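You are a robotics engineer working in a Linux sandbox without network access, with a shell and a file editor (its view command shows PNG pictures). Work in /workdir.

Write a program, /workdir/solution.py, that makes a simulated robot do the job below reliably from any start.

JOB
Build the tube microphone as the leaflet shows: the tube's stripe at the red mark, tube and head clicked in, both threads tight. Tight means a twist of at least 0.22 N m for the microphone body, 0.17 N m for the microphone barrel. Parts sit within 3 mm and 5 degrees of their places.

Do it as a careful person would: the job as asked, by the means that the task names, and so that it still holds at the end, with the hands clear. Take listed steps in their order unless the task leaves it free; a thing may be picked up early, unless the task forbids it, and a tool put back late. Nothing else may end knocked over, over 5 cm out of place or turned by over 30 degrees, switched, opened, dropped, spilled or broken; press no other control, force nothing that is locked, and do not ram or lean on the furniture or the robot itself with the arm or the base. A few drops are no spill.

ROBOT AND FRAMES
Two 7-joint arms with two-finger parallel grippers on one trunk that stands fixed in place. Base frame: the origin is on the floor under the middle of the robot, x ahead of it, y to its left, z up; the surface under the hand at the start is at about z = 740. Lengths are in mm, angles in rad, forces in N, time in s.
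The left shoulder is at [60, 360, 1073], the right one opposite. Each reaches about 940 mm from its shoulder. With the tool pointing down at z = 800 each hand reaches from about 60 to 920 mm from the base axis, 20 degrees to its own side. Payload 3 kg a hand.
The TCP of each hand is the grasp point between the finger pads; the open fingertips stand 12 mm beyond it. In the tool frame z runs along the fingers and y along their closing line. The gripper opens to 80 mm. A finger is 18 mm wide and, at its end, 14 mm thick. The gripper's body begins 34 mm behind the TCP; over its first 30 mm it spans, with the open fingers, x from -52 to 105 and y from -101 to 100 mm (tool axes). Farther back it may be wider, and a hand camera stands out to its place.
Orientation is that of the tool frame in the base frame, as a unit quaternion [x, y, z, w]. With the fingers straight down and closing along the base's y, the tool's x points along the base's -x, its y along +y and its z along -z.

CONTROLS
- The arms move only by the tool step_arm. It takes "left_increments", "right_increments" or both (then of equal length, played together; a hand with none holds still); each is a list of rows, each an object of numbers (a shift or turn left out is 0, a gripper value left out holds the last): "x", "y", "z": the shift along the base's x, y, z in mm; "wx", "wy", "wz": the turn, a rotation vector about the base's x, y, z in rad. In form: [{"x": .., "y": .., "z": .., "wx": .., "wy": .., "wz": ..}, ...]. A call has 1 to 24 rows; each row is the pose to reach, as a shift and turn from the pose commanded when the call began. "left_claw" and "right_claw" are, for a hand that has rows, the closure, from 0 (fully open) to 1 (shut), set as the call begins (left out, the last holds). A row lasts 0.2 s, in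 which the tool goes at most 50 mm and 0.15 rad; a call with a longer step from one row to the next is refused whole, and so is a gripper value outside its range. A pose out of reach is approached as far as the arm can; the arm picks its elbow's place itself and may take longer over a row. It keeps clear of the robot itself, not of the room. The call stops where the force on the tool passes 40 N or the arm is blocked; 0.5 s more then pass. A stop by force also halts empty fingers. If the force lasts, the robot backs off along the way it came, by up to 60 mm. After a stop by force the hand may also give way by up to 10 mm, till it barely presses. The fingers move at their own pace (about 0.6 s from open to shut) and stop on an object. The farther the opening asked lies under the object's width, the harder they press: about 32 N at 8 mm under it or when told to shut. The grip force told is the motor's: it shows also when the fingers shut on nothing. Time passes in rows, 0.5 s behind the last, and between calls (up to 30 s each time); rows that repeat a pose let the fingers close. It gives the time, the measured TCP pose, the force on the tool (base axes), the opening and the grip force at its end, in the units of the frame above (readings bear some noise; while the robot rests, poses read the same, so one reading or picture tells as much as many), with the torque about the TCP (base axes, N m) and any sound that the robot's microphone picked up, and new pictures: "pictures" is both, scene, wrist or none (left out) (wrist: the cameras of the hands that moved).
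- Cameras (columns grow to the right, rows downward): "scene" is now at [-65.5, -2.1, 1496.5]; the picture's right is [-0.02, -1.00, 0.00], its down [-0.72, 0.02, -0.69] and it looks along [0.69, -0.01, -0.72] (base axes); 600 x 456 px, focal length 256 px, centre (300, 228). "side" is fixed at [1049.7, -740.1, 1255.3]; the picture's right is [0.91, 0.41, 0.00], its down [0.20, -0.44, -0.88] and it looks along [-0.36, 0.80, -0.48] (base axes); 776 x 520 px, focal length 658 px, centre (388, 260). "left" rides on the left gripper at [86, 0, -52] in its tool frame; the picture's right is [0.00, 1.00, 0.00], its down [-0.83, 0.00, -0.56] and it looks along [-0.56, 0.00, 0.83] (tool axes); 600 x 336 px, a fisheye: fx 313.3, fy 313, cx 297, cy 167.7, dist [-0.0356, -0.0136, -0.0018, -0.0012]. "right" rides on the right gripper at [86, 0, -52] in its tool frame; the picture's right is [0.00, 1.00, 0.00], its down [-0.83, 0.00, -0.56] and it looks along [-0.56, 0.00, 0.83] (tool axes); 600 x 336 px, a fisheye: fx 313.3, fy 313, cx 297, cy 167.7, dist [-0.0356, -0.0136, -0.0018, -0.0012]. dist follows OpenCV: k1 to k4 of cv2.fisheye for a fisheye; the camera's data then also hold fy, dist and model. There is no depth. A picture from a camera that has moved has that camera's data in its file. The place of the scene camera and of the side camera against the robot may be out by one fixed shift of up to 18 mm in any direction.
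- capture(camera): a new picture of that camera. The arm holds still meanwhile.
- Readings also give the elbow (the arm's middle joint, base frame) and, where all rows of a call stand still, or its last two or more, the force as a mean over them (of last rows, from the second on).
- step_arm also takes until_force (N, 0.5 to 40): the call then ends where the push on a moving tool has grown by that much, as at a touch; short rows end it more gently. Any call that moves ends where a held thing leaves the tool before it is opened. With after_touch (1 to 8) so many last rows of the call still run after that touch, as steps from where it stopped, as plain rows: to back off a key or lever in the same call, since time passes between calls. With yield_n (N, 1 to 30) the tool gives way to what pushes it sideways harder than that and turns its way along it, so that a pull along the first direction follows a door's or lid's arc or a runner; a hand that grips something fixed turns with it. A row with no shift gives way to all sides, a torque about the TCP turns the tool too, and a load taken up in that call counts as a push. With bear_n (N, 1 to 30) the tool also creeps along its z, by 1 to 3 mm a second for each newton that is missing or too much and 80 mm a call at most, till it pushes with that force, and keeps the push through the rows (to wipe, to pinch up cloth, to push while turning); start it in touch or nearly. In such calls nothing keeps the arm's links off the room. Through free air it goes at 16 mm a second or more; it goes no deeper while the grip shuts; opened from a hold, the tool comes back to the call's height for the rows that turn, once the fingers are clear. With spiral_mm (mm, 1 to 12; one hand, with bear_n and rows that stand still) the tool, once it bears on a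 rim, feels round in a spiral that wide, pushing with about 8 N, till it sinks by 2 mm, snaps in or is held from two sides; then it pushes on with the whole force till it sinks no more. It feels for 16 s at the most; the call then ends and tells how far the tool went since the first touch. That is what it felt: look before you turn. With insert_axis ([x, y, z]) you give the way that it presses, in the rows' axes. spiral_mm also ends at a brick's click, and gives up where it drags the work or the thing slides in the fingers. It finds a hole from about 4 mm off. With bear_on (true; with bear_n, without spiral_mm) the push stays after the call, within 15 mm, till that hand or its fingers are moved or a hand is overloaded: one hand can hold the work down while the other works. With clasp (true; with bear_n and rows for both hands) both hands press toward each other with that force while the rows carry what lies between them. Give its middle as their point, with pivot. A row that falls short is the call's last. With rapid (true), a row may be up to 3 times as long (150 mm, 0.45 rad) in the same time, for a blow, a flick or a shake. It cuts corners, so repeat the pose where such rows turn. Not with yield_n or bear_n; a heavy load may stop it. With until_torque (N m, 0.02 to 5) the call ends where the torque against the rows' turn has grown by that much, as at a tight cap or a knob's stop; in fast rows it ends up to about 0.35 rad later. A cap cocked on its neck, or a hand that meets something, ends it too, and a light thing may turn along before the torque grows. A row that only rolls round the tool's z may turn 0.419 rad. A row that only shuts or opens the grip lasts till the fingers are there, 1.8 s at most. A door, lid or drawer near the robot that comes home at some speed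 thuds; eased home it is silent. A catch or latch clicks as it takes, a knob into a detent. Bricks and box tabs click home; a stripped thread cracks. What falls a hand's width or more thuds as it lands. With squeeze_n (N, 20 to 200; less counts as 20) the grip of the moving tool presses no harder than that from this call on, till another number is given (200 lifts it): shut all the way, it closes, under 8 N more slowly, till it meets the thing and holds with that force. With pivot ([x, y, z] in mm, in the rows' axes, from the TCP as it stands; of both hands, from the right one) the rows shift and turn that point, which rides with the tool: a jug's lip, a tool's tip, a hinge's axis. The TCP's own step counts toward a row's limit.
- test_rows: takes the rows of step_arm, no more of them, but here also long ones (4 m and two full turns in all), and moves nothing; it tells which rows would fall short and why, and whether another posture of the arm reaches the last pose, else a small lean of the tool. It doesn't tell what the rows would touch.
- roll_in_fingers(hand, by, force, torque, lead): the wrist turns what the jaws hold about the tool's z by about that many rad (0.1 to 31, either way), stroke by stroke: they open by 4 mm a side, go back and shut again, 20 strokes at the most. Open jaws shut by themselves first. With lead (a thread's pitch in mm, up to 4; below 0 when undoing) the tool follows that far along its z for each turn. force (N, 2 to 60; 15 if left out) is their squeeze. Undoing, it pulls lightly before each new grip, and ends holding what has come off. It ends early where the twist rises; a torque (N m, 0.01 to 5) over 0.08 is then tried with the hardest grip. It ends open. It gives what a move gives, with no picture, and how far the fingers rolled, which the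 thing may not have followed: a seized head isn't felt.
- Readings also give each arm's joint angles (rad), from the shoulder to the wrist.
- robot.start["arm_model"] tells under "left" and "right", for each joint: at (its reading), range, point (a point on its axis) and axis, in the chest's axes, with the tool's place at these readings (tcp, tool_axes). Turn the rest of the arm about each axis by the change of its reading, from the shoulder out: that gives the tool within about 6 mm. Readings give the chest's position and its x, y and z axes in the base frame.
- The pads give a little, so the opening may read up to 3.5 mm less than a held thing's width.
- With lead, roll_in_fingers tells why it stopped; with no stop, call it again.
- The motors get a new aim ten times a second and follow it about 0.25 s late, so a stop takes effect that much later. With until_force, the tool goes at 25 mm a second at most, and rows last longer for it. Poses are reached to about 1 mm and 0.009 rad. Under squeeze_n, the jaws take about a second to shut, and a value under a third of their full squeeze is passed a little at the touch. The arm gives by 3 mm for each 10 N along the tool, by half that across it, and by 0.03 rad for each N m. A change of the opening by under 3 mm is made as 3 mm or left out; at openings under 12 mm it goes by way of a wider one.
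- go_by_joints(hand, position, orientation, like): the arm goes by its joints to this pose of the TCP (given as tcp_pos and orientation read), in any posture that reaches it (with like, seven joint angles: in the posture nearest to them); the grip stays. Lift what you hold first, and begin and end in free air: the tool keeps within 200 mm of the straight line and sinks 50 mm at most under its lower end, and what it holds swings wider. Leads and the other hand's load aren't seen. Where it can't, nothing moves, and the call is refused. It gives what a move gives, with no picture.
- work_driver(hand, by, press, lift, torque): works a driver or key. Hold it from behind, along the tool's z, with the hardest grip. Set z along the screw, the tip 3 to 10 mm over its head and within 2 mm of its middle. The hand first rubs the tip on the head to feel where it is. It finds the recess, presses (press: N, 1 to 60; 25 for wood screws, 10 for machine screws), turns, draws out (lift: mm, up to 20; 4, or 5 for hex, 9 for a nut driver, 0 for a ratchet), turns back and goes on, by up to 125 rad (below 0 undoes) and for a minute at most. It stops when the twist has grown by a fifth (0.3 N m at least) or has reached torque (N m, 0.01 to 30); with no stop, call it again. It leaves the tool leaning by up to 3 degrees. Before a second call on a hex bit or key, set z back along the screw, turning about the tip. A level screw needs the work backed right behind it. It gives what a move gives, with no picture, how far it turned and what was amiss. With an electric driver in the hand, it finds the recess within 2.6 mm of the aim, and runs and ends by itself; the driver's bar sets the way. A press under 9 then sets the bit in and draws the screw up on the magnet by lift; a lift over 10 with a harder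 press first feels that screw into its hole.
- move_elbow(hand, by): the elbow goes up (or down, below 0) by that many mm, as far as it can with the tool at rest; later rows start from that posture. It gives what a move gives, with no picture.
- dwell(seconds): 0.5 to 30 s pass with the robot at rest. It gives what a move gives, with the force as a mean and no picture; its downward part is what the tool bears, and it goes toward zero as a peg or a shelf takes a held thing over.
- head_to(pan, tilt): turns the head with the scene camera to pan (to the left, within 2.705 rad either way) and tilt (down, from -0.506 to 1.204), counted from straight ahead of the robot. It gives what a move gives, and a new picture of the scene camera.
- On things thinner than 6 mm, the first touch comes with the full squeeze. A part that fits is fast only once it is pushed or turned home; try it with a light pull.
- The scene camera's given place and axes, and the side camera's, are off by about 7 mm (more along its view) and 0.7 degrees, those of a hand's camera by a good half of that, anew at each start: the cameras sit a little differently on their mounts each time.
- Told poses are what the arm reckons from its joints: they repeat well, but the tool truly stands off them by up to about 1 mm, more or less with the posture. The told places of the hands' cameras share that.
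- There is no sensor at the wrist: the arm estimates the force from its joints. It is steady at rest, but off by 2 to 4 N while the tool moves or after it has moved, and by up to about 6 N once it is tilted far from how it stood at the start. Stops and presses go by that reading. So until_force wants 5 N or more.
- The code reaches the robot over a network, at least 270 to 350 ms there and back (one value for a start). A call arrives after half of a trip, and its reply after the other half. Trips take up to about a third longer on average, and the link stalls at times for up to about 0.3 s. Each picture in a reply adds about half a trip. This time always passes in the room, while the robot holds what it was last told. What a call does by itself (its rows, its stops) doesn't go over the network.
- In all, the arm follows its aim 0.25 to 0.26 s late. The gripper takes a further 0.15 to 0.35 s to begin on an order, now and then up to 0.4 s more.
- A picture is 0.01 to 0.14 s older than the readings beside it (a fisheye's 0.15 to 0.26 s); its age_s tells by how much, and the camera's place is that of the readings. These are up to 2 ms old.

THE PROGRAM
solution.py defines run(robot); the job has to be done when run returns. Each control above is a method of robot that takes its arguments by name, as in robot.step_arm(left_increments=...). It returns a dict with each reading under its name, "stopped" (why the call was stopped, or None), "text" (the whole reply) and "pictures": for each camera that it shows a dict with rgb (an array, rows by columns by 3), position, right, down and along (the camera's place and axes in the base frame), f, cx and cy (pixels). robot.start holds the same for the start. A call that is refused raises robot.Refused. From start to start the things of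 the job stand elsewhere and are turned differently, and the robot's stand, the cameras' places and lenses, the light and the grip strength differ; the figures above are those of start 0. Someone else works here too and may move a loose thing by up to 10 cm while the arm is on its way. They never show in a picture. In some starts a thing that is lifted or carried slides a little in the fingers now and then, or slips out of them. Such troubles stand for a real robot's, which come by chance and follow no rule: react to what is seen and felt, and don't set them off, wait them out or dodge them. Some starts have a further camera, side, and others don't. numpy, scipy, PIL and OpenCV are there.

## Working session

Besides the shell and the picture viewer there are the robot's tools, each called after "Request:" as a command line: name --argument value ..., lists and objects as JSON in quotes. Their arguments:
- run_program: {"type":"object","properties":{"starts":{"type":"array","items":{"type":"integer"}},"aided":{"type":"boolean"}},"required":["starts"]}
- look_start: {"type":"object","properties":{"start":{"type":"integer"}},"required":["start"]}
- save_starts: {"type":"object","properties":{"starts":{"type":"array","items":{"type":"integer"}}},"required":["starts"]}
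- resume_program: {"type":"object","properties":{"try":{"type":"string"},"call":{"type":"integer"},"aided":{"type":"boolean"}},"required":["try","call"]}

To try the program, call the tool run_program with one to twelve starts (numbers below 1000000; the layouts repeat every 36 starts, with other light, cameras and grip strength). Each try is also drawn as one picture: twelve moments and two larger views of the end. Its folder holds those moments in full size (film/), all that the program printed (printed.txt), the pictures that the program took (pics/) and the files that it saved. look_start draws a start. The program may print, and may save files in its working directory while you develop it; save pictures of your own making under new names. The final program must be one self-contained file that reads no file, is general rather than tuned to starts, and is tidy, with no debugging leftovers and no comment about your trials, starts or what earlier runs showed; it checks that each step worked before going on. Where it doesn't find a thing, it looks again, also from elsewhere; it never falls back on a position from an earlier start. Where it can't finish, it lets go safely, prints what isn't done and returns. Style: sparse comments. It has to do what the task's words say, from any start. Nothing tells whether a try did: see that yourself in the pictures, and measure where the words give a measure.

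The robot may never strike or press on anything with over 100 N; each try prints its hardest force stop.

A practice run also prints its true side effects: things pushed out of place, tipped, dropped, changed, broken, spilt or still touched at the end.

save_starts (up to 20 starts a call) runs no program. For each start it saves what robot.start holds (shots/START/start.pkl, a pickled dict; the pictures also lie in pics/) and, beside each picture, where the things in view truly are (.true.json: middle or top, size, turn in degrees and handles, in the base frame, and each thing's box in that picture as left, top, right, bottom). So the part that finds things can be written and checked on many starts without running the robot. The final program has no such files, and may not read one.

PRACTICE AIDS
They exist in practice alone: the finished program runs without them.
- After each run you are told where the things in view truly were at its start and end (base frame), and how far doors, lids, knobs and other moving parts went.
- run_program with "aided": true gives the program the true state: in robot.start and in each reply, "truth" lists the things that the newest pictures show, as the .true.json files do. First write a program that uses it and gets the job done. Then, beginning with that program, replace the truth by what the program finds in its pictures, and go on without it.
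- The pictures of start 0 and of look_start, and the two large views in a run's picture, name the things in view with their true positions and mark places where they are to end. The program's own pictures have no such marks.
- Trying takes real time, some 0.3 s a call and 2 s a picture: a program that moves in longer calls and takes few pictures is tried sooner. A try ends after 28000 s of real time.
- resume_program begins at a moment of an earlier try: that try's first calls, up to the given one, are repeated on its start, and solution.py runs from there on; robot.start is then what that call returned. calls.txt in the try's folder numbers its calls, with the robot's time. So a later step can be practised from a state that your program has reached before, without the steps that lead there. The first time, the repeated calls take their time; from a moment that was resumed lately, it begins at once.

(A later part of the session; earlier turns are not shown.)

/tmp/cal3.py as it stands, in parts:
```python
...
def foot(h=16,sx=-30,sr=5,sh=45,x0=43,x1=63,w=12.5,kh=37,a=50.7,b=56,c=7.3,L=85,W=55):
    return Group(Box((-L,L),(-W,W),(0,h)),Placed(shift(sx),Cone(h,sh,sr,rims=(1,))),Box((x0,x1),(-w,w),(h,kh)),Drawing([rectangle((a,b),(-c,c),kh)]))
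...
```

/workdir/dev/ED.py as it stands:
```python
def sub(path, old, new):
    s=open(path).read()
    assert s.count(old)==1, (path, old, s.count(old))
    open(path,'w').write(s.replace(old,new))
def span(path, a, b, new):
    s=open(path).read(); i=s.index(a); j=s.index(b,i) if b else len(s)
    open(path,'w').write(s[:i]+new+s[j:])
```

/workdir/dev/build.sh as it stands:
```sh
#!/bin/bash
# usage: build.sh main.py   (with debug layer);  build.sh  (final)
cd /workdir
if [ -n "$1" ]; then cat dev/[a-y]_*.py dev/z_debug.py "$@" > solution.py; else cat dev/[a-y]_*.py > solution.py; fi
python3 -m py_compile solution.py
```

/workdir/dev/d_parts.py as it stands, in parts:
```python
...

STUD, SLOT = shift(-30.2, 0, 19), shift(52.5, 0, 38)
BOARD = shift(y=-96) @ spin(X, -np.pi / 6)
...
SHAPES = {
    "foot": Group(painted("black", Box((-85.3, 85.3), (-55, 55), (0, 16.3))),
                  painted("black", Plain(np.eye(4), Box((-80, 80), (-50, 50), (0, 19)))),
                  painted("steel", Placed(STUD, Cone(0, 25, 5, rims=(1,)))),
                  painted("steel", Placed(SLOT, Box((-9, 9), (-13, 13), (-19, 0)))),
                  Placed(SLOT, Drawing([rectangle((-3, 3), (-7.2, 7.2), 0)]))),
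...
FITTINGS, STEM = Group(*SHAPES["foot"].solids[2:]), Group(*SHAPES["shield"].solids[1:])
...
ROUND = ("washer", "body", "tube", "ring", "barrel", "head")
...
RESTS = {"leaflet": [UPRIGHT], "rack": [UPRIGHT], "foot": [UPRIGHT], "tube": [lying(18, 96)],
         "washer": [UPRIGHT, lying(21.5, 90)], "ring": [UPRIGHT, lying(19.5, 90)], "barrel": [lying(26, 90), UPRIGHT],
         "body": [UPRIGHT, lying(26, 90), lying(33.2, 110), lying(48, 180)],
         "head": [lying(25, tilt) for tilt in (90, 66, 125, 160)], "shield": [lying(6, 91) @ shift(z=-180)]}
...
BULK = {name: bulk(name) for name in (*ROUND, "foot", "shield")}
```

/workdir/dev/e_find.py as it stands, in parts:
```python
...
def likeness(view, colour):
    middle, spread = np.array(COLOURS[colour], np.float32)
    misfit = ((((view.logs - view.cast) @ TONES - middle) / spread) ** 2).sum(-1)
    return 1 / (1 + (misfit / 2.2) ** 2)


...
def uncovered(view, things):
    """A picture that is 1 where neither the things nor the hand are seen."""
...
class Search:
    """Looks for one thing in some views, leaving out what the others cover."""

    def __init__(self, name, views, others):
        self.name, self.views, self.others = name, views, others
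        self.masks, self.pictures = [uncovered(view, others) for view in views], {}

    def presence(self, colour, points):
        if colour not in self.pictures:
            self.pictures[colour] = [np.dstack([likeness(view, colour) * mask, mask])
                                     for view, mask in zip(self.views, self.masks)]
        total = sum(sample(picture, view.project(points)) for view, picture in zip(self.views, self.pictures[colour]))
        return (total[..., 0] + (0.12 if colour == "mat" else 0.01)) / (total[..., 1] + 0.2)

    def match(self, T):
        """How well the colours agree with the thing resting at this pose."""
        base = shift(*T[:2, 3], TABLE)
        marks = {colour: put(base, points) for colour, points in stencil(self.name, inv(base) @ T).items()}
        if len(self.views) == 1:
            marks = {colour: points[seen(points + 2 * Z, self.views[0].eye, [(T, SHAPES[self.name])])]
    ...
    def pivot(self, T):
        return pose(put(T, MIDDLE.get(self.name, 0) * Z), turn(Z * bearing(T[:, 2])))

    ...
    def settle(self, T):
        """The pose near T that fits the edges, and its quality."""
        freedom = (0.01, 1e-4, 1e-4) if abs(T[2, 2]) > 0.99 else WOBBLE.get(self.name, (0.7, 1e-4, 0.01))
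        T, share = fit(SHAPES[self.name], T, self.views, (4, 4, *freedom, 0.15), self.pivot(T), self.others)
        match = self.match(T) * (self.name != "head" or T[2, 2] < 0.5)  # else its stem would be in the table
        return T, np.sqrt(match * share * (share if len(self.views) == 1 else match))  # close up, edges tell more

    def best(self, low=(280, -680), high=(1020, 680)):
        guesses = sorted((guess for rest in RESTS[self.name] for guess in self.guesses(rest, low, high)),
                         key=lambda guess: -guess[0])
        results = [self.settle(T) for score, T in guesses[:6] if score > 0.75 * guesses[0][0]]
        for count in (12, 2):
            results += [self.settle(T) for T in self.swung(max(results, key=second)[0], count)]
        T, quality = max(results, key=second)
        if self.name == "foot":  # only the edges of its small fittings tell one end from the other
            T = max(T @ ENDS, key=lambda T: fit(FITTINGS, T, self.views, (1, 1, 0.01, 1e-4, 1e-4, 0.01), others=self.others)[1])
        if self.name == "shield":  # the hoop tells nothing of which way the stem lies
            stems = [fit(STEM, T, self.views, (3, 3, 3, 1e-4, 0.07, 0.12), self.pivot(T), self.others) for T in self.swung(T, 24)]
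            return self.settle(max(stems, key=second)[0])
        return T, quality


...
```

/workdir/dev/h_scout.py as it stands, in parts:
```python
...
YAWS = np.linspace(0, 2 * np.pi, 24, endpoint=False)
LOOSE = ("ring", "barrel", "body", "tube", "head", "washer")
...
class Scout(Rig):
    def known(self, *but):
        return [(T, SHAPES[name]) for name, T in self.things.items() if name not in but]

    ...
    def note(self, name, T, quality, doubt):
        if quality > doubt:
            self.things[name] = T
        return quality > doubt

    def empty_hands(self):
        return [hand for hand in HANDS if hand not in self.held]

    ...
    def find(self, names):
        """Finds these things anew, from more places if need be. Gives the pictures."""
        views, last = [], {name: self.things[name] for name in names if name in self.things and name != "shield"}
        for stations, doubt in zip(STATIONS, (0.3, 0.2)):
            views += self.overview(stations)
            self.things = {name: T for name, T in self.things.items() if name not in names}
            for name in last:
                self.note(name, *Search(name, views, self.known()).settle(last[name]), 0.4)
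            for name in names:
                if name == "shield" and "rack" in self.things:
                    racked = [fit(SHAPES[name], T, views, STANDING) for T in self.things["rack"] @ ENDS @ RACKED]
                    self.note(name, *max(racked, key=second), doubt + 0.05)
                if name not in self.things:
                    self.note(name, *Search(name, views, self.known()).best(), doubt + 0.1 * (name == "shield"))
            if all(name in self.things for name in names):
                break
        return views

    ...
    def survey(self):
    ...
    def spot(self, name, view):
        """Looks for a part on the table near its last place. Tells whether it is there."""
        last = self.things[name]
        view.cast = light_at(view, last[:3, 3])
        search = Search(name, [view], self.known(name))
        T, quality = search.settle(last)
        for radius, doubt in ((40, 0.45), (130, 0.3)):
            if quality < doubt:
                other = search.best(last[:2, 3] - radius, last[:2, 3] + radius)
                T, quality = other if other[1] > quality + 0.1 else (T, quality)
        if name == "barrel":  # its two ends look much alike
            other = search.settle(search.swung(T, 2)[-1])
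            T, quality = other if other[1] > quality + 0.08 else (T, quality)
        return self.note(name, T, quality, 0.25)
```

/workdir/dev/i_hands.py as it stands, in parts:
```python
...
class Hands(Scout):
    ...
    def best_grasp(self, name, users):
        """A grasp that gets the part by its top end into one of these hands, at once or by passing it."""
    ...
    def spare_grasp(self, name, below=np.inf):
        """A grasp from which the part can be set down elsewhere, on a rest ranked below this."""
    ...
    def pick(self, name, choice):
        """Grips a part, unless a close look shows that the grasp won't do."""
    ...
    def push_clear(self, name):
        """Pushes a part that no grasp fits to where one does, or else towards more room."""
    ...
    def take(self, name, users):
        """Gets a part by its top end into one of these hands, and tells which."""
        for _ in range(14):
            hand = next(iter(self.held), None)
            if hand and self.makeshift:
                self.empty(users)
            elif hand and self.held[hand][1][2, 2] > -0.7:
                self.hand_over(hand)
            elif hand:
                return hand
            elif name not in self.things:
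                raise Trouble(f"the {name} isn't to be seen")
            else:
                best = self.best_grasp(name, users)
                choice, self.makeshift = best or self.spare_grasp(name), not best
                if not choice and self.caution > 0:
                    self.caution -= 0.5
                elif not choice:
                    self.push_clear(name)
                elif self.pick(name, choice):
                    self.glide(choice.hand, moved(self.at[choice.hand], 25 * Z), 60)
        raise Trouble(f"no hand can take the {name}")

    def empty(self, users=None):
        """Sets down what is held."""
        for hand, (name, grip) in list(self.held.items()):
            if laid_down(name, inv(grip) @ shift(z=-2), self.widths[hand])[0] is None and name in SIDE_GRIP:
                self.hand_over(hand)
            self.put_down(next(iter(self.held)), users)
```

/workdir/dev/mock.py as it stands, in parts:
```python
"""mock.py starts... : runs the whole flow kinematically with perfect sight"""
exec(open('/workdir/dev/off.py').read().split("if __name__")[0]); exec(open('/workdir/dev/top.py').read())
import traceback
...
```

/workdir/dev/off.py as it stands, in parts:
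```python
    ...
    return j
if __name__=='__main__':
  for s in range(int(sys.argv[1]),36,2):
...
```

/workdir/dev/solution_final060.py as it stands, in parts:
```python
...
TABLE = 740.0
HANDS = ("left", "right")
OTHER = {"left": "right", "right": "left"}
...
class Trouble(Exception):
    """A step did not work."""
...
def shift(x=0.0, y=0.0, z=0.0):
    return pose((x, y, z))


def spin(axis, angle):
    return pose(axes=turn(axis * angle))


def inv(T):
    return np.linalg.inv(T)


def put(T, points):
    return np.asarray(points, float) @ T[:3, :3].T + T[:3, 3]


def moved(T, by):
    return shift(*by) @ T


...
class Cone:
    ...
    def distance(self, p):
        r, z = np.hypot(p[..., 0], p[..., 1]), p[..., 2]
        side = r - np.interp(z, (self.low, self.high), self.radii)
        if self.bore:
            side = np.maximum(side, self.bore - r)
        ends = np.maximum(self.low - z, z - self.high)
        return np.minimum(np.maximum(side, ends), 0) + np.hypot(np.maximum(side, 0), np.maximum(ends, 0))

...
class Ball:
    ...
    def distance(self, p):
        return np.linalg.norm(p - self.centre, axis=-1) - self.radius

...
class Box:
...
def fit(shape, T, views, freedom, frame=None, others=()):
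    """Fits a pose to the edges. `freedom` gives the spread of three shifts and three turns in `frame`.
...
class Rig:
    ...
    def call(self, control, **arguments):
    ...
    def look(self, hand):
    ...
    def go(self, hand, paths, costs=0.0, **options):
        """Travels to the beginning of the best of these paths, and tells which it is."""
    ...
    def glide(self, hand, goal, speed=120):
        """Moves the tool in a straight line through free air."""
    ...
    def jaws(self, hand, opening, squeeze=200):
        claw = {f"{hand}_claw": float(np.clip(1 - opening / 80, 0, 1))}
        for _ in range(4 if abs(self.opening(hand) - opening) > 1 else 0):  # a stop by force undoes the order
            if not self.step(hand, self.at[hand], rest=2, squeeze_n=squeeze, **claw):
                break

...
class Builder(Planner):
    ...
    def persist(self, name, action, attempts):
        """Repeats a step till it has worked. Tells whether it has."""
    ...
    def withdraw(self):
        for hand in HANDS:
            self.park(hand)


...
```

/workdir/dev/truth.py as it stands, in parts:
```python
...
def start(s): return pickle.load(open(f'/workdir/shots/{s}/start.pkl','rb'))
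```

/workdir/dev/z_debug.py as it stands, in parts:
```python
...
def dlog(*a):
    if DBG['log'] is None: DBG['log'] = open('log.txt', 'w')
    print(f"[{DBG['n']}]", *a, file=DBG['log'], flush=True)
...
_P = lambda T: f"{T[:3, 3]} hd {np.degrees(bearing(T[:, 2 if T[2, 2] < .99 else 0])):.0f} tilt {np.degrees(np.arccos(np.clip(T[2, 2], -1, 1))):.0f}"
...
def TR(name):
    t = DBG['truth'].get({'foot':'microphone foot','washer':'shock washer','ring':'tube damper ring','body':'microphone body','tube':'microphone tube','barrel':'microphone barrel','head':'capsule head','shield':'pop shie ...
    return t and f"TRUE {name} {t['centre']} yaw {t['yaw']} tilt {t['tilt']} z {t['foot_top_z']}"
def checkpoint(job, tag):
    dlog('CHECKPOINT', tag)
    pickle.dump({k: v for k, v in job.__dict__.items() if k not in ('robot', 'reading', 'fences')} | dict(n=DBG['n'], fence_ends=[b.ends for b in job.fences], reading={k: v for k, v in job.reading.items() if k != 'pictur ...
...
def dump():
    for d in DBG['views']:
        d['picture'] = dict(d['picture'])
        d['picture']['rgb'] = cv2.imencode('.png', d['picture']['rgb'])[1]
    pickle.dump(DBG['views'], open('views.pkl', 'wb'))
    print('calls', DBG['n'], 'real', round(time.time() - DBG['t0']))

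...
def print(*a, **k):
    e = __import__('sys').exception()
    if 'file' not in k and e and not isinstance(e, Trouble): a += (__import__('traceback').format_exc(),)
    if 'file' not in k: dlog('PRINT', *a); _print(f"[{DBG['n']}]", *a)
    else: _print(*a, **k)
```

```bash
cd /workdir/dev; python3 - <<'E'
from ED import *
sub('e_find.py','''    """Looks for one thing in some views, leaving out what the others cover."""

    def __init__(self, name, views, others):
        self.name, self.views, self.others = name, views, others
        self.masks, self.pictures = [uncovered(view, others) for view in views], {}

    def presence(self, colour, points):
        if colour not in self.pictures:
            self.pictures[colour] = [np.dstack([likeness(view, colour) * mask, mask])
                                     for view, mask in zip(self.views, self.masks)]
''','''    """Looks for one thing in some views, leaving out what the others cover. A perched thing rests or leans on the foot."""

    def __init__(self, name, views, others, perched=False):
        self.name, self.views, self.others, self.perched = name, views, others, perched
        covers = [(T, FITTINGS if perched and shape is SHAPES["foot"] else shape) for T, shape in others]
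        self.masks, self.pictures = [uncovered(view, covers) for view in views], {}

    def presence(self, colour, points):
        if colour not in self.pictures:
            colours = ("mat", "black") if self.perched and colour == "mat" else (colour,)
            self.pictures[colour] = [np.dstack([np.max([likeness(view, each) for each in colours], axis=0) * mask, mask])
                                     for view, mask in zip(self.views, self.masks)]
''')
sub('e_find.py','''        T, share = fit(SHAPES[self.name], T, self.views, (4, 4, *freedom, 0.15), self.pivot(T), self.others)
''','''        freedom = (4, 0.12, 0.12) if self.perched else freedom
        T, share = fit(SHAPES[self.name], T, self.views, (4, 4, *freedom, 0.15), self.pivot(T), self.others)
''')
sub('e_find.py','''        guesses = sorted((guess for rest in RESTS[self.name] for guess in self.guesses(rest, low, high)),
                         key=lambda guess: -guess[0])
''','''        rests = [moved(rest, rise * Z) for rest in RESTS[self.name] for rise in ((9, PLATE) if self.perched else (0,))]
        guesses = sorted((guess for rest in rests for guess in self.guesses(rest, low, high)), key=lambda guess: -guess[0])
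''')
sub('d_parts.py','''STUD, SLOT = shift(-30.2, 0, 19), shift(52.5, 0, 38)''','''PLATE = 19
STUD, SLOT = shift(-30.2, 0, PLATE), shift(52.5, 0, PLATE + 19)''')
sub('d_parts.py','''Box((-80, 80), (-50, 50), (0, 19))''','''Box((-80, 80), (-50, 50), (0, PLATE))''')
sub('h_scout.py','''    def empty_hands(self):''','''    def perched(self, name, T):
        """Whether a part at this pose is borne by the foot."""
        if name not in ROUND or "foot" not in self.things:
            return False
        return SHAPES["foot"].distance(put(inv(self.things["foot"]) @ moved(T, -12 * Z), BULK[name][:, :3])).min() < -4

    def search(self, name, views, last):
        return Search(name, views, self.known(name), self.perched(name, last))

    def locate(self, name, views, on_foot):
        """The best pose for a thing on the table, or else on the foot."""
        T, quality = Search(name, views, self.known()).best()
        if on_foot and name in ROUND and quality < 0.45:
            middle = self.things["foot"][:2, 3]
            other = Search(name, views, self.known(), perched=True).best(middle - 110, middle + 110)
            T, quality = other if other[1] > quality + 0.08 else (T, quality)
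        return T, quality

    def empty_hands(self):''')
sub('h_scout.py','''self.note(name, *Search(name, views, self.known()).settle(last[name]), 0.4)''','''self.note(name, *self.search(name, views, last[name]).settle(last[name]), 0.4)''')
sub('h_scout.py','''self.note(name, *Search(name, views, self.known()).best(), doubt + 0.1 * (name == "shield"))''','''self.note(name, *self.locate(name, views, "foot" not in names), doubt + 0.1 * (name == "shield"))''')
sub('h_scout.py','''        search = Search(name, [view], self.known(name))
        T, quality = search.settle(last)''','''        search = self.search(name, [view], last)
        T, quality = search.settle(last)''')
sub('i_hands.py','''                best = self.best_grasp(name, users)
''','''                best = not self.perched(name, self.things[name]) and self.best_grasp(name, users)
''')
E
cat > main_x.py <<'E'
def run(robot):
    job = Builder(robot)
    R = np.random.default_rng(int(robot.start['left_tcp_pos'][0]*10))
    try:
        job.survey()
        job.persist('foot', job.place_foot, 4)
        def drop(name):
            choice = job.best_grasp(name, HANDS) or job.spare_grasp(name)
            if not choice or not job.pick(name, choice): raise Trouble('no pick')
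            hand = choice.hand
            job.glide(hand, moved(job.at[hand], 25 * Z), 60)
            _, grip = job.held[hand]
            P = job.at[hand] @ grip
            B = put(P, BULK[name][:, :3])
            aimat = put(job.things['foot'], np.array([*R.uniform(-1, 1, 2) * (75, 50), 0]))
            d = np.r_[aimat[:2] - B.mean(0)[:2], TABLE + 62 - B[:, 2].min()]
            job.go(hand, [[shift(*aimat) @ spin(Z, a) @ shift(*-aimat) @ moved(job.at[hand], d)] for a in YAWS], skip=(OTHER[hand],))
            del job.held[hand]
            job.jaws(hand, 80)
            job.call('dwell', seconds=2)
            job.glide(hand, job.at[hand] @ shift(z=-50))
            job.look(hand)
            dlog('DROPPED', TR(name), TR('foot'))
        def fetch(name):
            for _ in range(4):
                if job.held: break
                if name not in job.things: raise Trouble('not seen')
                choice = job.spare_grasp(name)
                if not choice:
                    job.caution = 0.3
                    choice = job.spare_grasp(name)
                if not choice: job.push_clear(name)
                elif job.pick(name, choice): job.glide(choice.hand, moved(job.at[choice.hand], 25 * Z), 60)
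            if not job.held: raise Trouble('not taken')
            job.empty()
        for name in R.permutation(LOOSE)[:4]:
            name = str(name)
            if not job.persist(name, lambda: drop(name), 2): continue
            job.find([name]); checkpoint(job, 'found_' + name)
            T = job.things.get(name)
            print('FOUND', name, T is not None and (job.perched(name, T), _P(T), put(T, BULK[name][:, :3]).mean(0)), TR(name))
            ok = job.persist(name, lambda: fetch(name), 3)
            print('FETCHED', name, ok)
            if not ok: job.empty()
        job.withdraw()
    finally: dump()
E
./build.sh dev/main_x.py; python3 - <<'E'
exec(open('/workdir/dev/off.py').read().split("if __name__")[0])
j=Scout.__new__(Scout); j.things={'foot':shift(0,0,TABLE)}
# resting on the table against the plate's side: not perched; on top: perched
for name in ROUND:
    out=[]
    for rest in RESTS[name]:
        hits=0
        for yaw in YAWS:
            T=shift(0,160,TABLE)@spin(Z,yaw)@rest
            P=np.stack(np.meshgrid(np.arange(-85,86,2),[55],np.arange(0,17,2)),-1).reshape(-1,3)+(0,0,TABLE)
            while SHAPES[name].distance(put(inv(T),P)).min()>0.5: T=moved(T,(0,-1,0))
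            hits+=j.perched(name,T)
        out.append((int(hits),bool(j.perched(name,shift(0,30,TABLE+PLATE)@rest)),bool(j.perched(name,shift(0,30,TABLE+PLATE+4)@rest))))
    print(name,out)
E
```

```text
washer [(0, True, False), (0, True, True)]
body [(0, True, False), (0, True, False), (0, True, True), (12, True, True)]
tube [(0, True, True)]
ring [(0, True, False), (0, True, True)]
barrel [(0, True, False), (0, True, False)]
head [(0, True, False), (0, True, True), (0, True, True), (0, True, True)]
```

```bash
cd /workdir; ls; ls dev; cat dev/build.sh; wc -l dev/[a-k]_*.py
```

```text
__pycache__
dev
pics
runs
shots
solution.py
start0
ED.py
T1.py
Tbias.py
Tbias2.py
Tcol.py
Tcolour.py
Tcp.py
Tdbg.py
Tdrift.py
Tf4.py
Tfind.py
Tflip.py
Tload.py
Tmount.py
Tmount2.py
Tmoved.py
Tmulti.py
Tpics.py
Tput.py
Tq.py
Tr.py
Tring.py
Tring2.py
Tseek.py
Tsh.py
Tslide.py
Tslide2.py
Tstand.py
Tstripe.py
Tstripe2.py
Tstripe3.py
Tstripe4.py
Tstripe5.py
Tstripe6.py
Tstuck.py
Tsurvey.py
Tsw2.py
Tsw3.py
Tswing.py
Ttmp.py
Ttop.py
Ttube.py
Twash.py
Tway.py
Tway2.py
Twide.py
Twide2.py
Twide3.py
Tyaw.py
Tyaw2.py
a_head.py
all.sh
b_solids.py
base0.py
build.sh
c_fit.py
d_parts.py
dv.py
e_find.py
ev.py
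f_arm.py
g_rig.py
h_scout.py
headings.pkl
i_hands.py
j_site.py
k_build.py
kin0.py
lg.sh
main.py
main_a.py
main_b.py
main_close.py
main_full.py
main_r.py
main_survey.py
main_x.py
mock.py
mont.py
mounts.pkl
off.py
old
old2
old3
old4
old5
old6
old7
old8
resume.sh
solution_debug046.py
solution_final047.py
solution_final060.py
sv.py
top.py
truth.py
z_debug.py
#!/bin/bash
# usage: build.sh main.py   (with debug layer);  build.sh  (final)
cd /workdir
if [ -n "$1" ]; then cat dev/[a-y]_*.py dev/z_debug.py "$@" > solution.py; else cat dev/[a-y]_*.py > solution.py; fi
python3 -m py_compile solution.py
    98 dev/a_head.py
   162 dev/b_solids.py
   175 dev/c_fit.py
    70 dev/d_parts.py
   173 dev/e_find.py
   117 dev/f_arm.py
   245 dev/g_rig.py
   175 dev/h_scout.py
   346 dev/i_hands.py
   153 dev/j_site.py
   347 dev/k_build.py
  2061 total
```

```bash
cd /workdir/dev; cat h_scout.py; cat main_x.py
```

```text
# ---------------------------------------------------------------- keeping track of the things

STATIONS = (((430, 340), (430, 40), (730, 40), (730, 340)), ((580, 480), (380, 190), (590, 190), (800, 190)))
YAWS = np.linspace(0, 2 * np.pi, 24, endpoint=False)
LOOSE = ("ring", "barrel", "body", "tube", "head", "washer")
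RACKED = shift(-62, 0, 2)
STANDING = (4, 4, 0.1, 0.003, 0.003, 0.02)


def grasp(height, yaw=0.0, lean=0.0):
    """A tool pose in a part's frame. It leans about the closing line; -pi/2 puts the camera by the lower end."""
    return spin(Z, yaw) @ shift(z=height) @ DOWN @ spin(Y, lean)


def backed(T, *distances):
    return [T @ shift(z=-distance) for distance in distances]


def aim(eye, target, right):
    """The tool pose that puts the hand's camera at the eye, looking at the target."""
    z = unit(np.subtract(target, eye))
    x = unit(right - z * (right @ z))
    return pose(eye, np.c_[x, np.cross(z, x), z]) @ inv(CAMERA)


def level(T):
    """The pose set flat on the table."""
    return shift(*T[:2, 3], TABLE) @ spin(Z, bearing(T[:, 0]))


def rolled_like(T, model):
    """The pose turned about its own z to lie nearest to the model."""
    twist = T[:3, :3].T @ model[:3, :3]
    return T @ spin(Z, np.arctan2(twist[1, 0] - twist[0, 1], twist[0, 0] + twist[1, 1]))


class Scout(Rig):
    def known(self, *but):
        return [(T, SHAPES[name]) for name, T in self.things.items() if name not in but]

    def room(self, points, *but):
        """Distance of the points from the nearest thing."""
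        return np.min([shape.distance(put(inv(T), points)) for T, shape in self.known(*but)], axis=0)

    def note(self, name, T, quality, doubt):
        if quality > doubt:
            self.things[name] = T
        return quality > doubt

    def perched(self, name, T):
        """Whether a part at this pose is borne by the foot."""
        if name not in ROUND or "foot" not in self.things:
            return False
        return SHAPES["foot"].distance(put(inv(self.things["foot"]) @ moved(T, -12 * Z), BULK[name][:, :3])).min() < -4

    def search(self, name, views, last):
        return Search(name, views, self.known(name), self.perched(name, last))

    def locate(self, name, views, on_foot):
        """The best pose for a thing on the table, or else on the foot."""
        T, quality = Search(name, views, self.known()).best()
        if on_foot and name in ROUND and quality < 0.45:
            middle = self.things["foot"][:2, 3]
            other = Search(name, views, self.known(), perched=True).best(middle - 110, middle + 110)
            T, quality = other if other[1] > quality + 0.08 else (T, quality)
        return T, quality

    def empty_hands(self):
        return [hand for hand in HANDS if hand not in self.held]

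    def overview(self, stations):
        """Pictures of the whole table from both hands, taken high above it."""
        views = []
        for hand in self.empty_hands():
            self.park(OTHER[hand])
            for x, y in stations:
                eye = np.array([x, y * self.arms[hand].side, 1160.0])
                near = x < 600
                self.go(hand, [[aim(eye, (x + 90 if near else x - 10, 0.94 * eye[1], TABLE), Y if near else -Y)]])
                views.append(self.look(hand))
            if self.casts[hand] is None:
                own = views[-len(stations):]
                self.casts[hand], self.mounts[hand] = mat_colour(own), find_mount(own)
                for view in own:
                    view.cast = self.casts[hand]
        return views

    def find(self, names):
        """Finds these things anew, from more places if need be. Gives the pictures."""
        views, last = [], {name: self.things[name] for name in names if name in self.things and name != "shield"}
        for stations, doubt in zip(STATIONS, (0.3, 0.2)):
            views += self.overview(stations)
            self.things = {name: T for name, T in self.things.items() if name not in names}
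            for name in last:
                self.note(name, *self.search(name, views, last[name]).settle(last[name]), 0.4)
            for name in names:
                if name == "shield" and "rack" in self.things:
                    racked = [fit(SHAPES[name], T, views, STANDING) for T in self.things["rack"] @ ENDS @ RACKED]
                    self.note(name, *max(racked, key=second), doubt + 0.05)
                if name not in self.things:
                    self.note(name, *self.locate(name, views, "foot" not in names), doubt + 0.1 * (name == "shield"))
            if all(name in self.things for name in names):
                break
        return views

    def study_tube(self):
        """From afar its glass hardly shows, nor so which way it lies."""
        if "tube" in self.things:
            self.spot("tube", self.peer(put(self.things["tube"], 15 * Z), distance=110))

    def survey(self):
        for hand in HANDS:
            self.jaws(hand, 80)
            self.glide(hand, moved(self.at[hand], max(1110 - self.at[hand][2, 3], 0) * Z))
        views = self.find(("leaflet", "rack", "shield", "foot", *LOOSE))
        for name in ("leaflet", "rack", "foot"):
            if name not in self.things:
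                raise Trouble(f"the {name} isn't to be seen")
        upright = [(T, SHAPES[name]) for name, T in self.things.items()
                   if name in ("foot", "rack", "ring", "body", "washer") and T[2, 2] > 0.99]
        for hand in HANDS:
            self.mounts[hand] = find_mount([view for view in views if view.hand == hand], upright)
        self.fence_off(Search("foot", views, self.known()))
        self.study_tube()

    def fence_off(self, search):
        """Keeps the arms out of what lies beyond the sides of the mat."""
        for side in (-1, 1):
            ys = side * np.arange(380, 800, 10)
            ground = np.stack(np.meshgrid(np.arange(450, 900, 15), ys, [TABLE], indexing="ij"), -1)[:, :, 0]
            beyond = ys[np.median(search.presence("mat", ground), axis=0) < 0.2]
            if len(beyond):
                self.fences.append(Box((200, 1300), sorted((beyond[0] + 10 * side, 1500 * side)), (0, 1010)))

    def peer(self, point, distance=90):
        """A close picture of a point, from the hand that gets there best."""
        slants = [(yaw, lean) for yaw in YAWS[::2] for lean in (0, -0.3, 0.3, -0.6)]
        paths = [backed(shift(*point) @ grasp(0, *slant), distance) for slant in slants]
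        costs = np.abs(slants)[:, 1]
        hand = max(self.empty_hands(), key=lambda hand: (self.plan(hand, paths, 80, skip=(OTHER[hand],))[0] - costs).max())
        self.park(OTHER[hand])
        self.go(hand, paths, costs)
        return self.look(hand)

    def sight_work(self, view, others=(), pivot=STUD, doubt=0.35):
        """Moves the foot, and what is built on it, to where the picture shows them."""
        foot, others = self.things["foot"], [*others, *self.known(*self.built)]
        work = Group(*[Placed(inv(foot) @ self.things[name], solid) for name in self.built for solid in SHAPES[name].solids])
        frame = level(foot) @ pivot
        settle = lambda yaw, *freedom: fit(work, frame @ spin(Z, yaw) @ inv(pivot), [view], freedom, frame, others)
        T, share = settle(0, 3, 3, 0.3, 1e-4, 1e-4, 0.02)
        if share < 0.55:
            other = max((settle(yaw, 5, 5, 0.3, 1e-4, 1e-4, 0.12) for yaw in np.arange(-2, 3) / 4), key=second)
            T, share = other if other[1] > max(share + 0.1, 0.55) else (T, share)
        if share < doubt:
            raise FootMoved("the foot isn't where it was")
        for name in self.built:
            self.things[name] = T @ inv(foot) @ self.things[name]

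    def spot(self, name, view):
        """Looks for a part on the table near its last place. Tells whether it is there."""
        last = self.things[name]
        view.cast = light_at(view, last[:3, 3])
        search = self.search(name, [view], last)
        T, quality = search.settle(last)
        for radius, doubt in ((40, 0.45), (130, 0.3)):
            if quality < doubt:
                other = search.best(last[:2, 3] - radius, last[:2, 3] + radius)
                T, quality = other if other[1] > quality + 0.1 else (T, quality)
        if name == "barrel":  # its two ends look much alike
            other = search.settle(search.swung(T, 2)[-1])
            T, quality = other if other[1] > quality + 0.08 else (T, quality)
        return self.note(name, T, quality, 0.25)
def run(robot):
    job = Builder(robot)
    R = np.random.default_rng(int(robot.start['left_tcp_pos'][0]*10))
    try:
        job.survey()
        job.persist('foot', job.place_foot, 4)
        def drop(name):
            choice = job.best_grasp(name, HANDS) or job.spare_grasp(name)
            if not choice or not job.pick(name, choice): raise Trouble('no pick')
            hand = choice.hand
            job.glide(hand, moved(job.at[hand], 25 * Z), 60)
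            _, grip = job.held[hand]
            P = job.at[hand] @ grip
            B = put(P, BULK[name][:, :3])
            aimat = put(job.things['foot'], np.array([*R.uniform(-1, 1, 2) * (75, 50), 0]))
            d = np.r_[aimat[:2] - B.mean(0)[:2], TABLE + 62 - B[:, 2].min()]
            job.go(hand, [[shift(*aimat) @ spin(Z, a) @ shift(*-aimat) @ moved(job.at[hand], d)] for a in YAWS], skip=(OTHER[hand],))
            del job.held[hand]
            job.jaws(hand, 80)
            job.call('dwell', seconds=2)
            job.glide(hand, job.at[hand] @ shift(z=-50))
            job.look(hand)
            dlog('DROPPED', TR(name), TR('foot'))
        def fetch(name):
            for _ in range(4):
                if job.held: break
                if name not in job.things: raise Trouble('not seen')
                choice = job.spare_grasp(name)
                if not choice:
                    job.caution = 0.3
                    choice = job.spare_grasp(name)
                if not choice: job.push_clear(name)
                elif job.pick(name, choice): job.glide(choice.hand, moved(job.at[choice.hand], 25 * Z), 60)
            if not job.held: raise Trouble('not taken')
            job.empty()
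        for name in R.permutation(LOOSE)[:4]:
            name = str(name)
            if not job.persist(name, lambda: drop(name), 2): continue
            job.find([name]); checkpoint(job, 'found_' + name)
            T = job.things.get(name)
            print('FOUND', name, T is not None and (job.perched(name, T), _P(T), put(T, BULK[name][:, :3]).mean(0)), TR(name))
            ok = job.persist(name, lambda: fetch(name), 3)
            print('FETCHED', name, ok)
            if not ok: job.empty()
        job.withdraw()
    finally: dump()
```

```bash
cd /workdir/dev; cat d_parts.py e_find.py
```

```text
# ---------------------------------------------------------------- the parts
# Each has z along its axis as built.

PLATE = 19
STUD, SLOT = shift(-30.2, 0, PLATE), shift(52.5, 0, PLATE + 19)
BOARD = shift(y=-96) @ spin(X, -np.pi / 6)
MARK_TOP = 48.5
PIN_HOLES = [(8.75 * np.cos(a), 8.75 * np.sin(a), 48, 1.5) for a in (np.arange(8) + 0.5) * np.pi / 4]
SHAPES = {
    "foot": Group(painted("black", Box((-85.3, 85.3), (-55, 55), (0, 16.3))),
                  painted("black", Plain(np.eye(4), Box((-80, 80), (-50, 50), (0, PLATE)))),
                  painted("steel", Placed(STUD, Cone(0, 25, 5, rims=(1,)))),
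                  painted("steel", Placed(SLOT, Box((-9, 9), (-13, 13), (-19, 0)))),
                  Placed(SLOT, Drawing([rectangle((-3, 3), (-7.2, 7.2), 0)]))),
    "washer": Group(painted("black", Cone(0, 14, 21.5)), Drawing(circles=[(0, 0, 14, 5.5)])),
    "body": Group(painted("white", Plain(np.eye(4), Cone(0, 6, 25))), Cone(0, 26.6, 26.3),
                  painted("brass", Cone(26.6, 32.3, 22.4, rims=(0,))), painted("white", Cone(32.3, 48, 19.8)),
                  Drawing([rectangle((11.4, 20), (-1.4, 1.4), MARK_TOP)], [*PIN_HOLES, (0, 0, 0, 5)])),
    "tube": Group(Cone(-14, 0, 3.6, rims=(0,)), painted("brown", Cone(0, 16, 16.4)),
                  Cone(16, 44, 13.4, rims=(), clear=True), painted("steel", Plain(np.eye(4), Cone(16, 46, 10))),
                  Plain(np.eye(4), Ball(44, 14)), Dome(46, 10.9)),
    "ring": Group(painted("red", Cone(0, 12, 19.5, bore=13.5))),
    "barrel": Group(Cone(0, 4, 26.2, bore=22.5, rims=(0,)), painted("white", Cone(4, 82, 26.2)),
                    Cone(82, 86, 26.2, rims=(1,)), painted("white", Cone(86, 94.5, 26.2, 23.5, rims=())),
                    Cone(94.5, 99, 23.5, 13, rims=()), Cone(99, 104, 12.1), Drawing(circles=[(0, 0, 104, 6.3)])),
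    "head": Group(painted("steel", Ball(0, 24.6)), Cone(-5.2, 5.2, 25), painted("steel", Cone(-36.4, -21, 11.6)),
                  painted("brass", Cone(-46.4, -36.4, 5.9, rims=(0,)))),
    "shield": Group(painted("black", Placed(shift(z=180) @ spin(Y, np.pi / 2),
                                            Group(Cone(-4.9, 4.9, 40, bore=35), Cone(-1, 1, 35, rims=())))),
                    painted("black", Box((-6.3, 6.3), (-6.3, 6.3), (85, 123))), Cone(19.5, 140, 3.6, rims=()),
                    Box((-9, 9), (-11.2, 11.2), (18, 19.5)), Plain(np.eye(4), Box((-2, 2), (-6, 6), (0, 18)))),
    "rack": Group(painted("wood", Box((-85, 85), (-25, 25), (0, 20))), Box((-106, 106), (-11, 11), (0, 2)),
                  Drawing(circles=[(0, 0, 20, 6)])),
    "leaflet": Group(painted("white", Placed(BOARD, Box((-210, 210), (0, 4), (0, 304)))),
                     Plain(shift(y=97) @ spin(X, 0.155), Box((-210, 210), (-8, 0), (0, 266)))),
}
FITTINGS, STEM = Group(*SHAPES["foot"].solids[2:]), Group(*SHAPES["shield"].solids[1:])
EXTENT = {"foot": 105, "washer": 26, "body": 56, "tube": 62, "ring": 24, "barrel": 110, "head": 52, "shield": 225,
          "rack": 108, "leaflet": 340}
ROUND = ("washer", "body", "tube", "ring", "barrel", "head")
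MIDDLE = {"tube": 8, "barrel": 44, "body": 24, "shield": 180}
# Rise, roll and tilt where a part lies unevenly.
WOBBLE = {"head": (0.7, 1e-4, 0.25), "body": (1, 1e-4, 0.05), "shield": (3, 0.1, 0.04)}
SLACK = {"leaflet": 10, "shield": 12}


def lying(height, degrees):
    return shift(z=height) @ spin(Y, np.radians(degrees))


UPRIGHT = np.eye(4)
ENDS = np.array([UPRIGHT, spin(Z, np.pi)])
# The ways a thing can rest on the table, the usual one first.
RESTS = {"leaflet": [UPRIGHT], "rack": [UPRIGHT], "foot": [UPRIGHT], "tube": [lying(18, 96)],
         "washer": [UPRIGHT, lying(21.5, 90)], "ring": [UPRIGHT, lying(19.5, 90)], "barrel": [lying(26, 90), UPRIGHT],
         "body": [UPRIGHT, lying(26, 90), lying(33.2, 110), lying(48, 180)],
         "head": [lying(25, tilt) for tilt in (90, 66, 125, 160)], "shield": [lying(6, 91) @ shift(z=-180)]}


def bulk(name):
    """Small balls that line a part."""
    span = np.arange(-220, 221, 10)
    points = np.stack(np.meshgrid(span, span, span + 5), -1).reshape(-1, 3)
    points = points[abs(SHAPES[name].distance(points) + 3) < 5]
    return np.c_[points, np.full(len(points), 5)]


BULK = {name: bulk(name) for name in (*ROUND, "foot", "shield")}


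# ---------------------------------------------------------------- finding things by their colours

# Middle and spread of brightness, redness and blueness, as logarithms against the lit mat.
COLOURS = {
    "mat": ((-0.2, 0.0, 0.02), (0.6, 0.07, 0.08)),
    "black": ((-0.7, 0.22, 0.06), (0.45, 0.08, 0.09)),
    "steel": ((-0.1, 0.2, 0.14), (0.75, 0.11, 0.12)),
    "white": ((0.35, 0.24, 0.2), (0.45, 0.09, 0.13)),
    "brass": ((-0.2, 0.33, -0.25), (0.6, 0.14, 0.2)),
    "brown": ((-0.5, 0.47, -0.02), (0.5, 0.15, 0.1)),
    "red": ((-0.4, 1.0, -0.02), (0.7, 0.33, 0.2)),
    "wood": ((0.1, 0.38, -0.07), (0.45, 0.09, 0.09)),
}
TONES = np.array([[1 / 3, 1, 0.073], [1 / 3, -1, -0.927], [1 / 3, 0, 1.073]], np.float32)
CELL = 4.0


def mat_colour(views):
    logs = np.concatenate([view.logs.reshape(-1, 3) for view in views])
    green = logs @ (-1, 2, -1)
    return np.median(logs[green > np.percentile(green, 70)], axis=0)


def likeness(view, colour):
    middle, spread = np.array(COLOURS[colour], np.float32)
    misfit = ((((view.logs - view.cast) @ TONES - middle) / spread) ** 2).sum(-1)
    return 1 / (1 + (misfit / 2.2) ** 2)


def light_at(view, place):
    """The mat's colour in the light around this place."""
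    tones = (sample(view.logs, view.project(circle(45, TABLE, 2)[0] + (*place[:2], 0))) - view.cast) @ TONES
    green = np.linalg.norm(tones[:, 1:], axis=1) < 0.12
    return view.cast + (min(np.median(tones[green, 0]) + 0.2, 0) if green.sum() > 10 else 0)


def uncovered(view, things):
    """A picture that is 1 where neither the things nor the hand are seen."""
    mask = view.within(np.indices(view.size).T).astype(np.float32).copy()
    for T, shape in [*things, *view.blockers]:
        for solid in shape.solids:
            points = put(inv(view.T) @ T, solid.outline(put(inv(T), view.eye), 6)[0])
            points = points[points[:, 2] > 5]
            if len(points) > 2:
                cv2.fillConvexPoly(mask, cv2.convexHull(view.pixels(points).round().astype(np.int32)), 0)
    return mask


def stencil(name, rest):
    """Points by colour on the top of a resting thing, and on the mat around it."""
    step = EXTENT[name] / 22
    span = np.arange(-26, 27) * step
    ys = span[span < -20] if name == "leaflet" else span  # the leaflet hides what is behind it
    grid = np.stack(np.meshgrid(span, ys, np.arange(rest[2, 3] + EXTENT[name], 0, -step / 2), indexing="ij"), -1)
    distances = np.array([solid.distance(put(inv(rest), grid)) for solid in SHAPES[name].solids])
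    inside = distances.min(0) < step / 4
    covered = inside.any(2).astype(np.uint8)
    i, j = np.nonzero(covered)
    k = inside.argmax(2)[i, j]
    colours = np.array([getattr(solid, "colour", "") for solid in SHAPES[name].solids])[distances[:, i, j, k].argmin(0)]
    marks = {colour: grid[i, j, k][colours == colour] for colour in sorted(set(colours) - {""})}
    away = cv2.distanceTransform(1 - covered, cv2.DIST_L2, 5) * step
    marks["mat"] = grid[:, :, -1][abs(away - 6 - step) <= step / 2]
    random = np.random.default_rng(0)
    return {colour: random.permutation(points)[:40] for colour, points in marks.items()}


class Search:
    """Looks for one thing in some views, leaving out what the others cover. A perched thing rests or leans on the foot."""

    def __init__(self, name, views, others, perched=False):
        self.name, self.views, self.others, self.perched = name, views, others, perched
        covers = [(T, FITTINGS if perched and shape is SHAPES["foot"] else shape) for T, shape in others]
        self.masks, self.pictures = [uncovered(view, covers) for view in views], {}

    def presence(self, colour, points):
        if colour not in self.pictures:
            colours = ("mat", "black") if self.perched and colour == "mat" else (colour,)
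            self.pictures[colour] = [np.dstack([np.max([likeness(view, each) for each in colours], axis=0) * mask, mask])
                                     for view, mask in zip(self.views, self.masks)]
        total = sum(sample(picture, view.project(points)) for view, picture in zip(self.views, self.pictures[colour]))
        return (total[..., 0] + (0.12 if colour == "mat" else 0.01)) / (total[..., 1] + 0.2)

    def match(self, T):
        """How well the colours agree with the thing resting at this pose."""
        base = shift(*T[:2, 3], TABLE)
        marks = {colour: put(base, points) for colour, points in stencil(self.name, inv(base) @ T).items()}
        if len(self.views) == 1:
            marks = {colour: points[seen(points + 2 * Z, self.views[0].eye, [(T, SHAPES[self.name])])]
                     for colour, points in marks.items()}
        shares = [self.presence(colour, points).mean() for colour, points in marks.items() if len(points)]
        return np.prod(shares) ** (1 / len(shares))

    def guesses(self, rest, low, high):
        margin = int(1.25 * EXTENT[self.name] / CELL) + 1
        xs, ys = (np.arange(a - margin * CELL, b + margin * CELL, CELL) for a, b in zip(low, high))
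        ground = np.stack(np.meshgrid(xs, ys, [TABLE], indexing="ij"), -1)[:, :, 0]
        nx, ny, storey = len(xs) - 2 * margin, len(ys) - 2 * margin, max(6, EXTENT[self.name] / 14)
        headings = np.linspace(0, 2 * np.pi, 1 if self.name in ROUND and abs(rest[2, 2]) > 0.99 else 48, endpoint=False)
        marks, scores = stencil(self.name, rest), np.ones((len(headings), nx, ny), np.float32)
        for colour, points in marks.items():
            levels = np.round(points[:, 2] / storey)
            layers = {level: self.presence(colour, ground + level * storey * Z) for level in set(levels)}
            for score, heading in zip(scores, headings):
                cells = np.round(put(spin(Z, heading), points)[:, :2] / CELL).astype(int).clip(-margin, margin) + margin
                score *= sum(layers[level][i:i + nx, j:j + ny] for (i, j), level in zip(cells, levels)) / len(points)
        for _ in range(4):
            k, i, j = np.unravel_index(scores.argmax(), scores.shape)
            place = shift(xs[i + margin], ys[j + margin], TABLE)
            yield scores[k, i, j] ** (1 / len(marks)), place @ spin(Z, headings[k]) @ rest
            scores[abs(wrap(headings - headings[k])) < 0.7, max(i - 7, 0):i + 8, max(j - 7, 0):j + 8] = 0

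    def pivot(self, T):
        return pose(put(T, MIDDLE.get(self.name, 0) * Z), turn(Z * bearing(T[:, 2])))

    def swung(self, T, count):
        swings = np.linspace(0, 2 * np.pi, count if abs(T[2, 2]) < 0.99 else 1, endpoint=False)
        return [self.pivot(T) @ spin(Z, swing) @ inv(self.pivot(T)) @ T for swing in swings]

    def settle(self, T):
        """The pose near T that fits the edges, and its quality."""
        freedom = (0.01, 1e-4, 1e-4) if abs(T[2, 2]) > 0.99 else WOBBLE.get(self.name, (0.7, 1e-4, 0.01))
        freedom = (4, 0.12, 0.12) if self.perched else freedom
        T, share = fit(SHAPES[self.name], T, self.views, (4, 4, *freedom, 0.15), self.pivot(T), self.others)
        match = self.match(T) * (self.name != "head" or T[2, 2] < 0.5)  # else its stem would be in the table
        return T, np.sqrt(match * share * (share if len(self.views) == 1 else match))  # close up, edges tell more

    def best(self, low=(280, -680), high=(1020, 680)):
        rests = [moved(rest, rise * Z) for rest in RESTS[self.name] for rise in ((9, PLATE) if self.perched else (0,))]
        guesses = sorted((guess for rest in rests for guess in self.guesses(rest, low, high)), key=lambda guess: -guess[0])
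        results = [self.settle(T) for score, T in guesses[:6] if score > 0.75 * guesses[0][0]]
        for count in (12, 2):
            results += [self.settle(T) for T in self.swung(max(results, key=second)[0], count)]
        T, quality = max(results, key=second)
        if self.name == "foot":  # only the edges of its small fittings tell one end from the other
            T = max(T @ ENDS, key=lambda T: fit(FITTINGS, T, self.views, (1, 1, 0.01, 1e-4, 1e-4, 0.01), others=self.others)[1])
        if self.name == "shield":  # the hoop tells nothing of which way the stem lies
            stems = [fit(STEM, T, self.views, (3, 3, 3, 1e-4, 0.07, 0.12), self.pivot(T), self.others) for T in self.swung(T, 24)]
            return self.settle(max(stems, key=second)[0])
        return T, quality


# ---------------------------------------------------------------- the cameras' mounts

def pads(opening):
    corners = np.array([(9, 2, 9), (9, 9.4, 9.1), (9, 9.5, -5.2), (-9, 8.9, -5.7), (-9, 0.5, -5.7), (-9, 0.5, 0.8)])
    corners[:, 1] += opening / 2
    return Group(Drawing([corners, corners * (1, -1, 1)]))


def rough_mount(views):
    """The shift of a hand's camera that lays the outline of the dark finger pads on the pictures."""
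    points, tangents = pads(views[0].opening).outline(None, 1.5)
    shifts = np.stack(np.meshgrid(*[np.arange(-15, 15.1, 0.75)] * 3), -1).reshape(-1, 1, 3)
    ahead, along = (views[0].pixels(put(inv(CAMERA), p)) for p in (points, points + 0.1 * tangents))
    inward = unit(along - ahead) @ [[0, 1], [-1, 0]] * np.sign(points[:, 1:2])
    uv = views[0].pixels(put(inv(CAMERA), points) - shifts)
    grey = np.mean([view.logs.mean(-1) for view in views], axis=0)
    steps = sample(grey, uv - 2 * inward) - sample(grey, uv + 2 * inward)
    return pose(shifts[np.clip(steps, -0.3, 0.6).mean(1).argmax(), 0])


def find_mount(views, things=()):
    """Sets the mount of a hand's camera from its open pads, and from upright things given as (pose, shape)."""
    bare = [View(view.picture, rough_mount(views) if not things else view.mount) for view in views[:2]]
    sightings = [[pads(view.opening), view.tool, [0.01] * 3 + [1e-4] * 3, [same]] for view, same in zip(views, bare)]
    sightings += [[shape, T, (5, 5, 0.01, 1e-4, 1e-4, 0.1), views] for T, shape in things]
    mount = calibrate(sightings, (5, 4, 3, 2, 2))
    for view in views:
        view.mount = mount
    return mount
```

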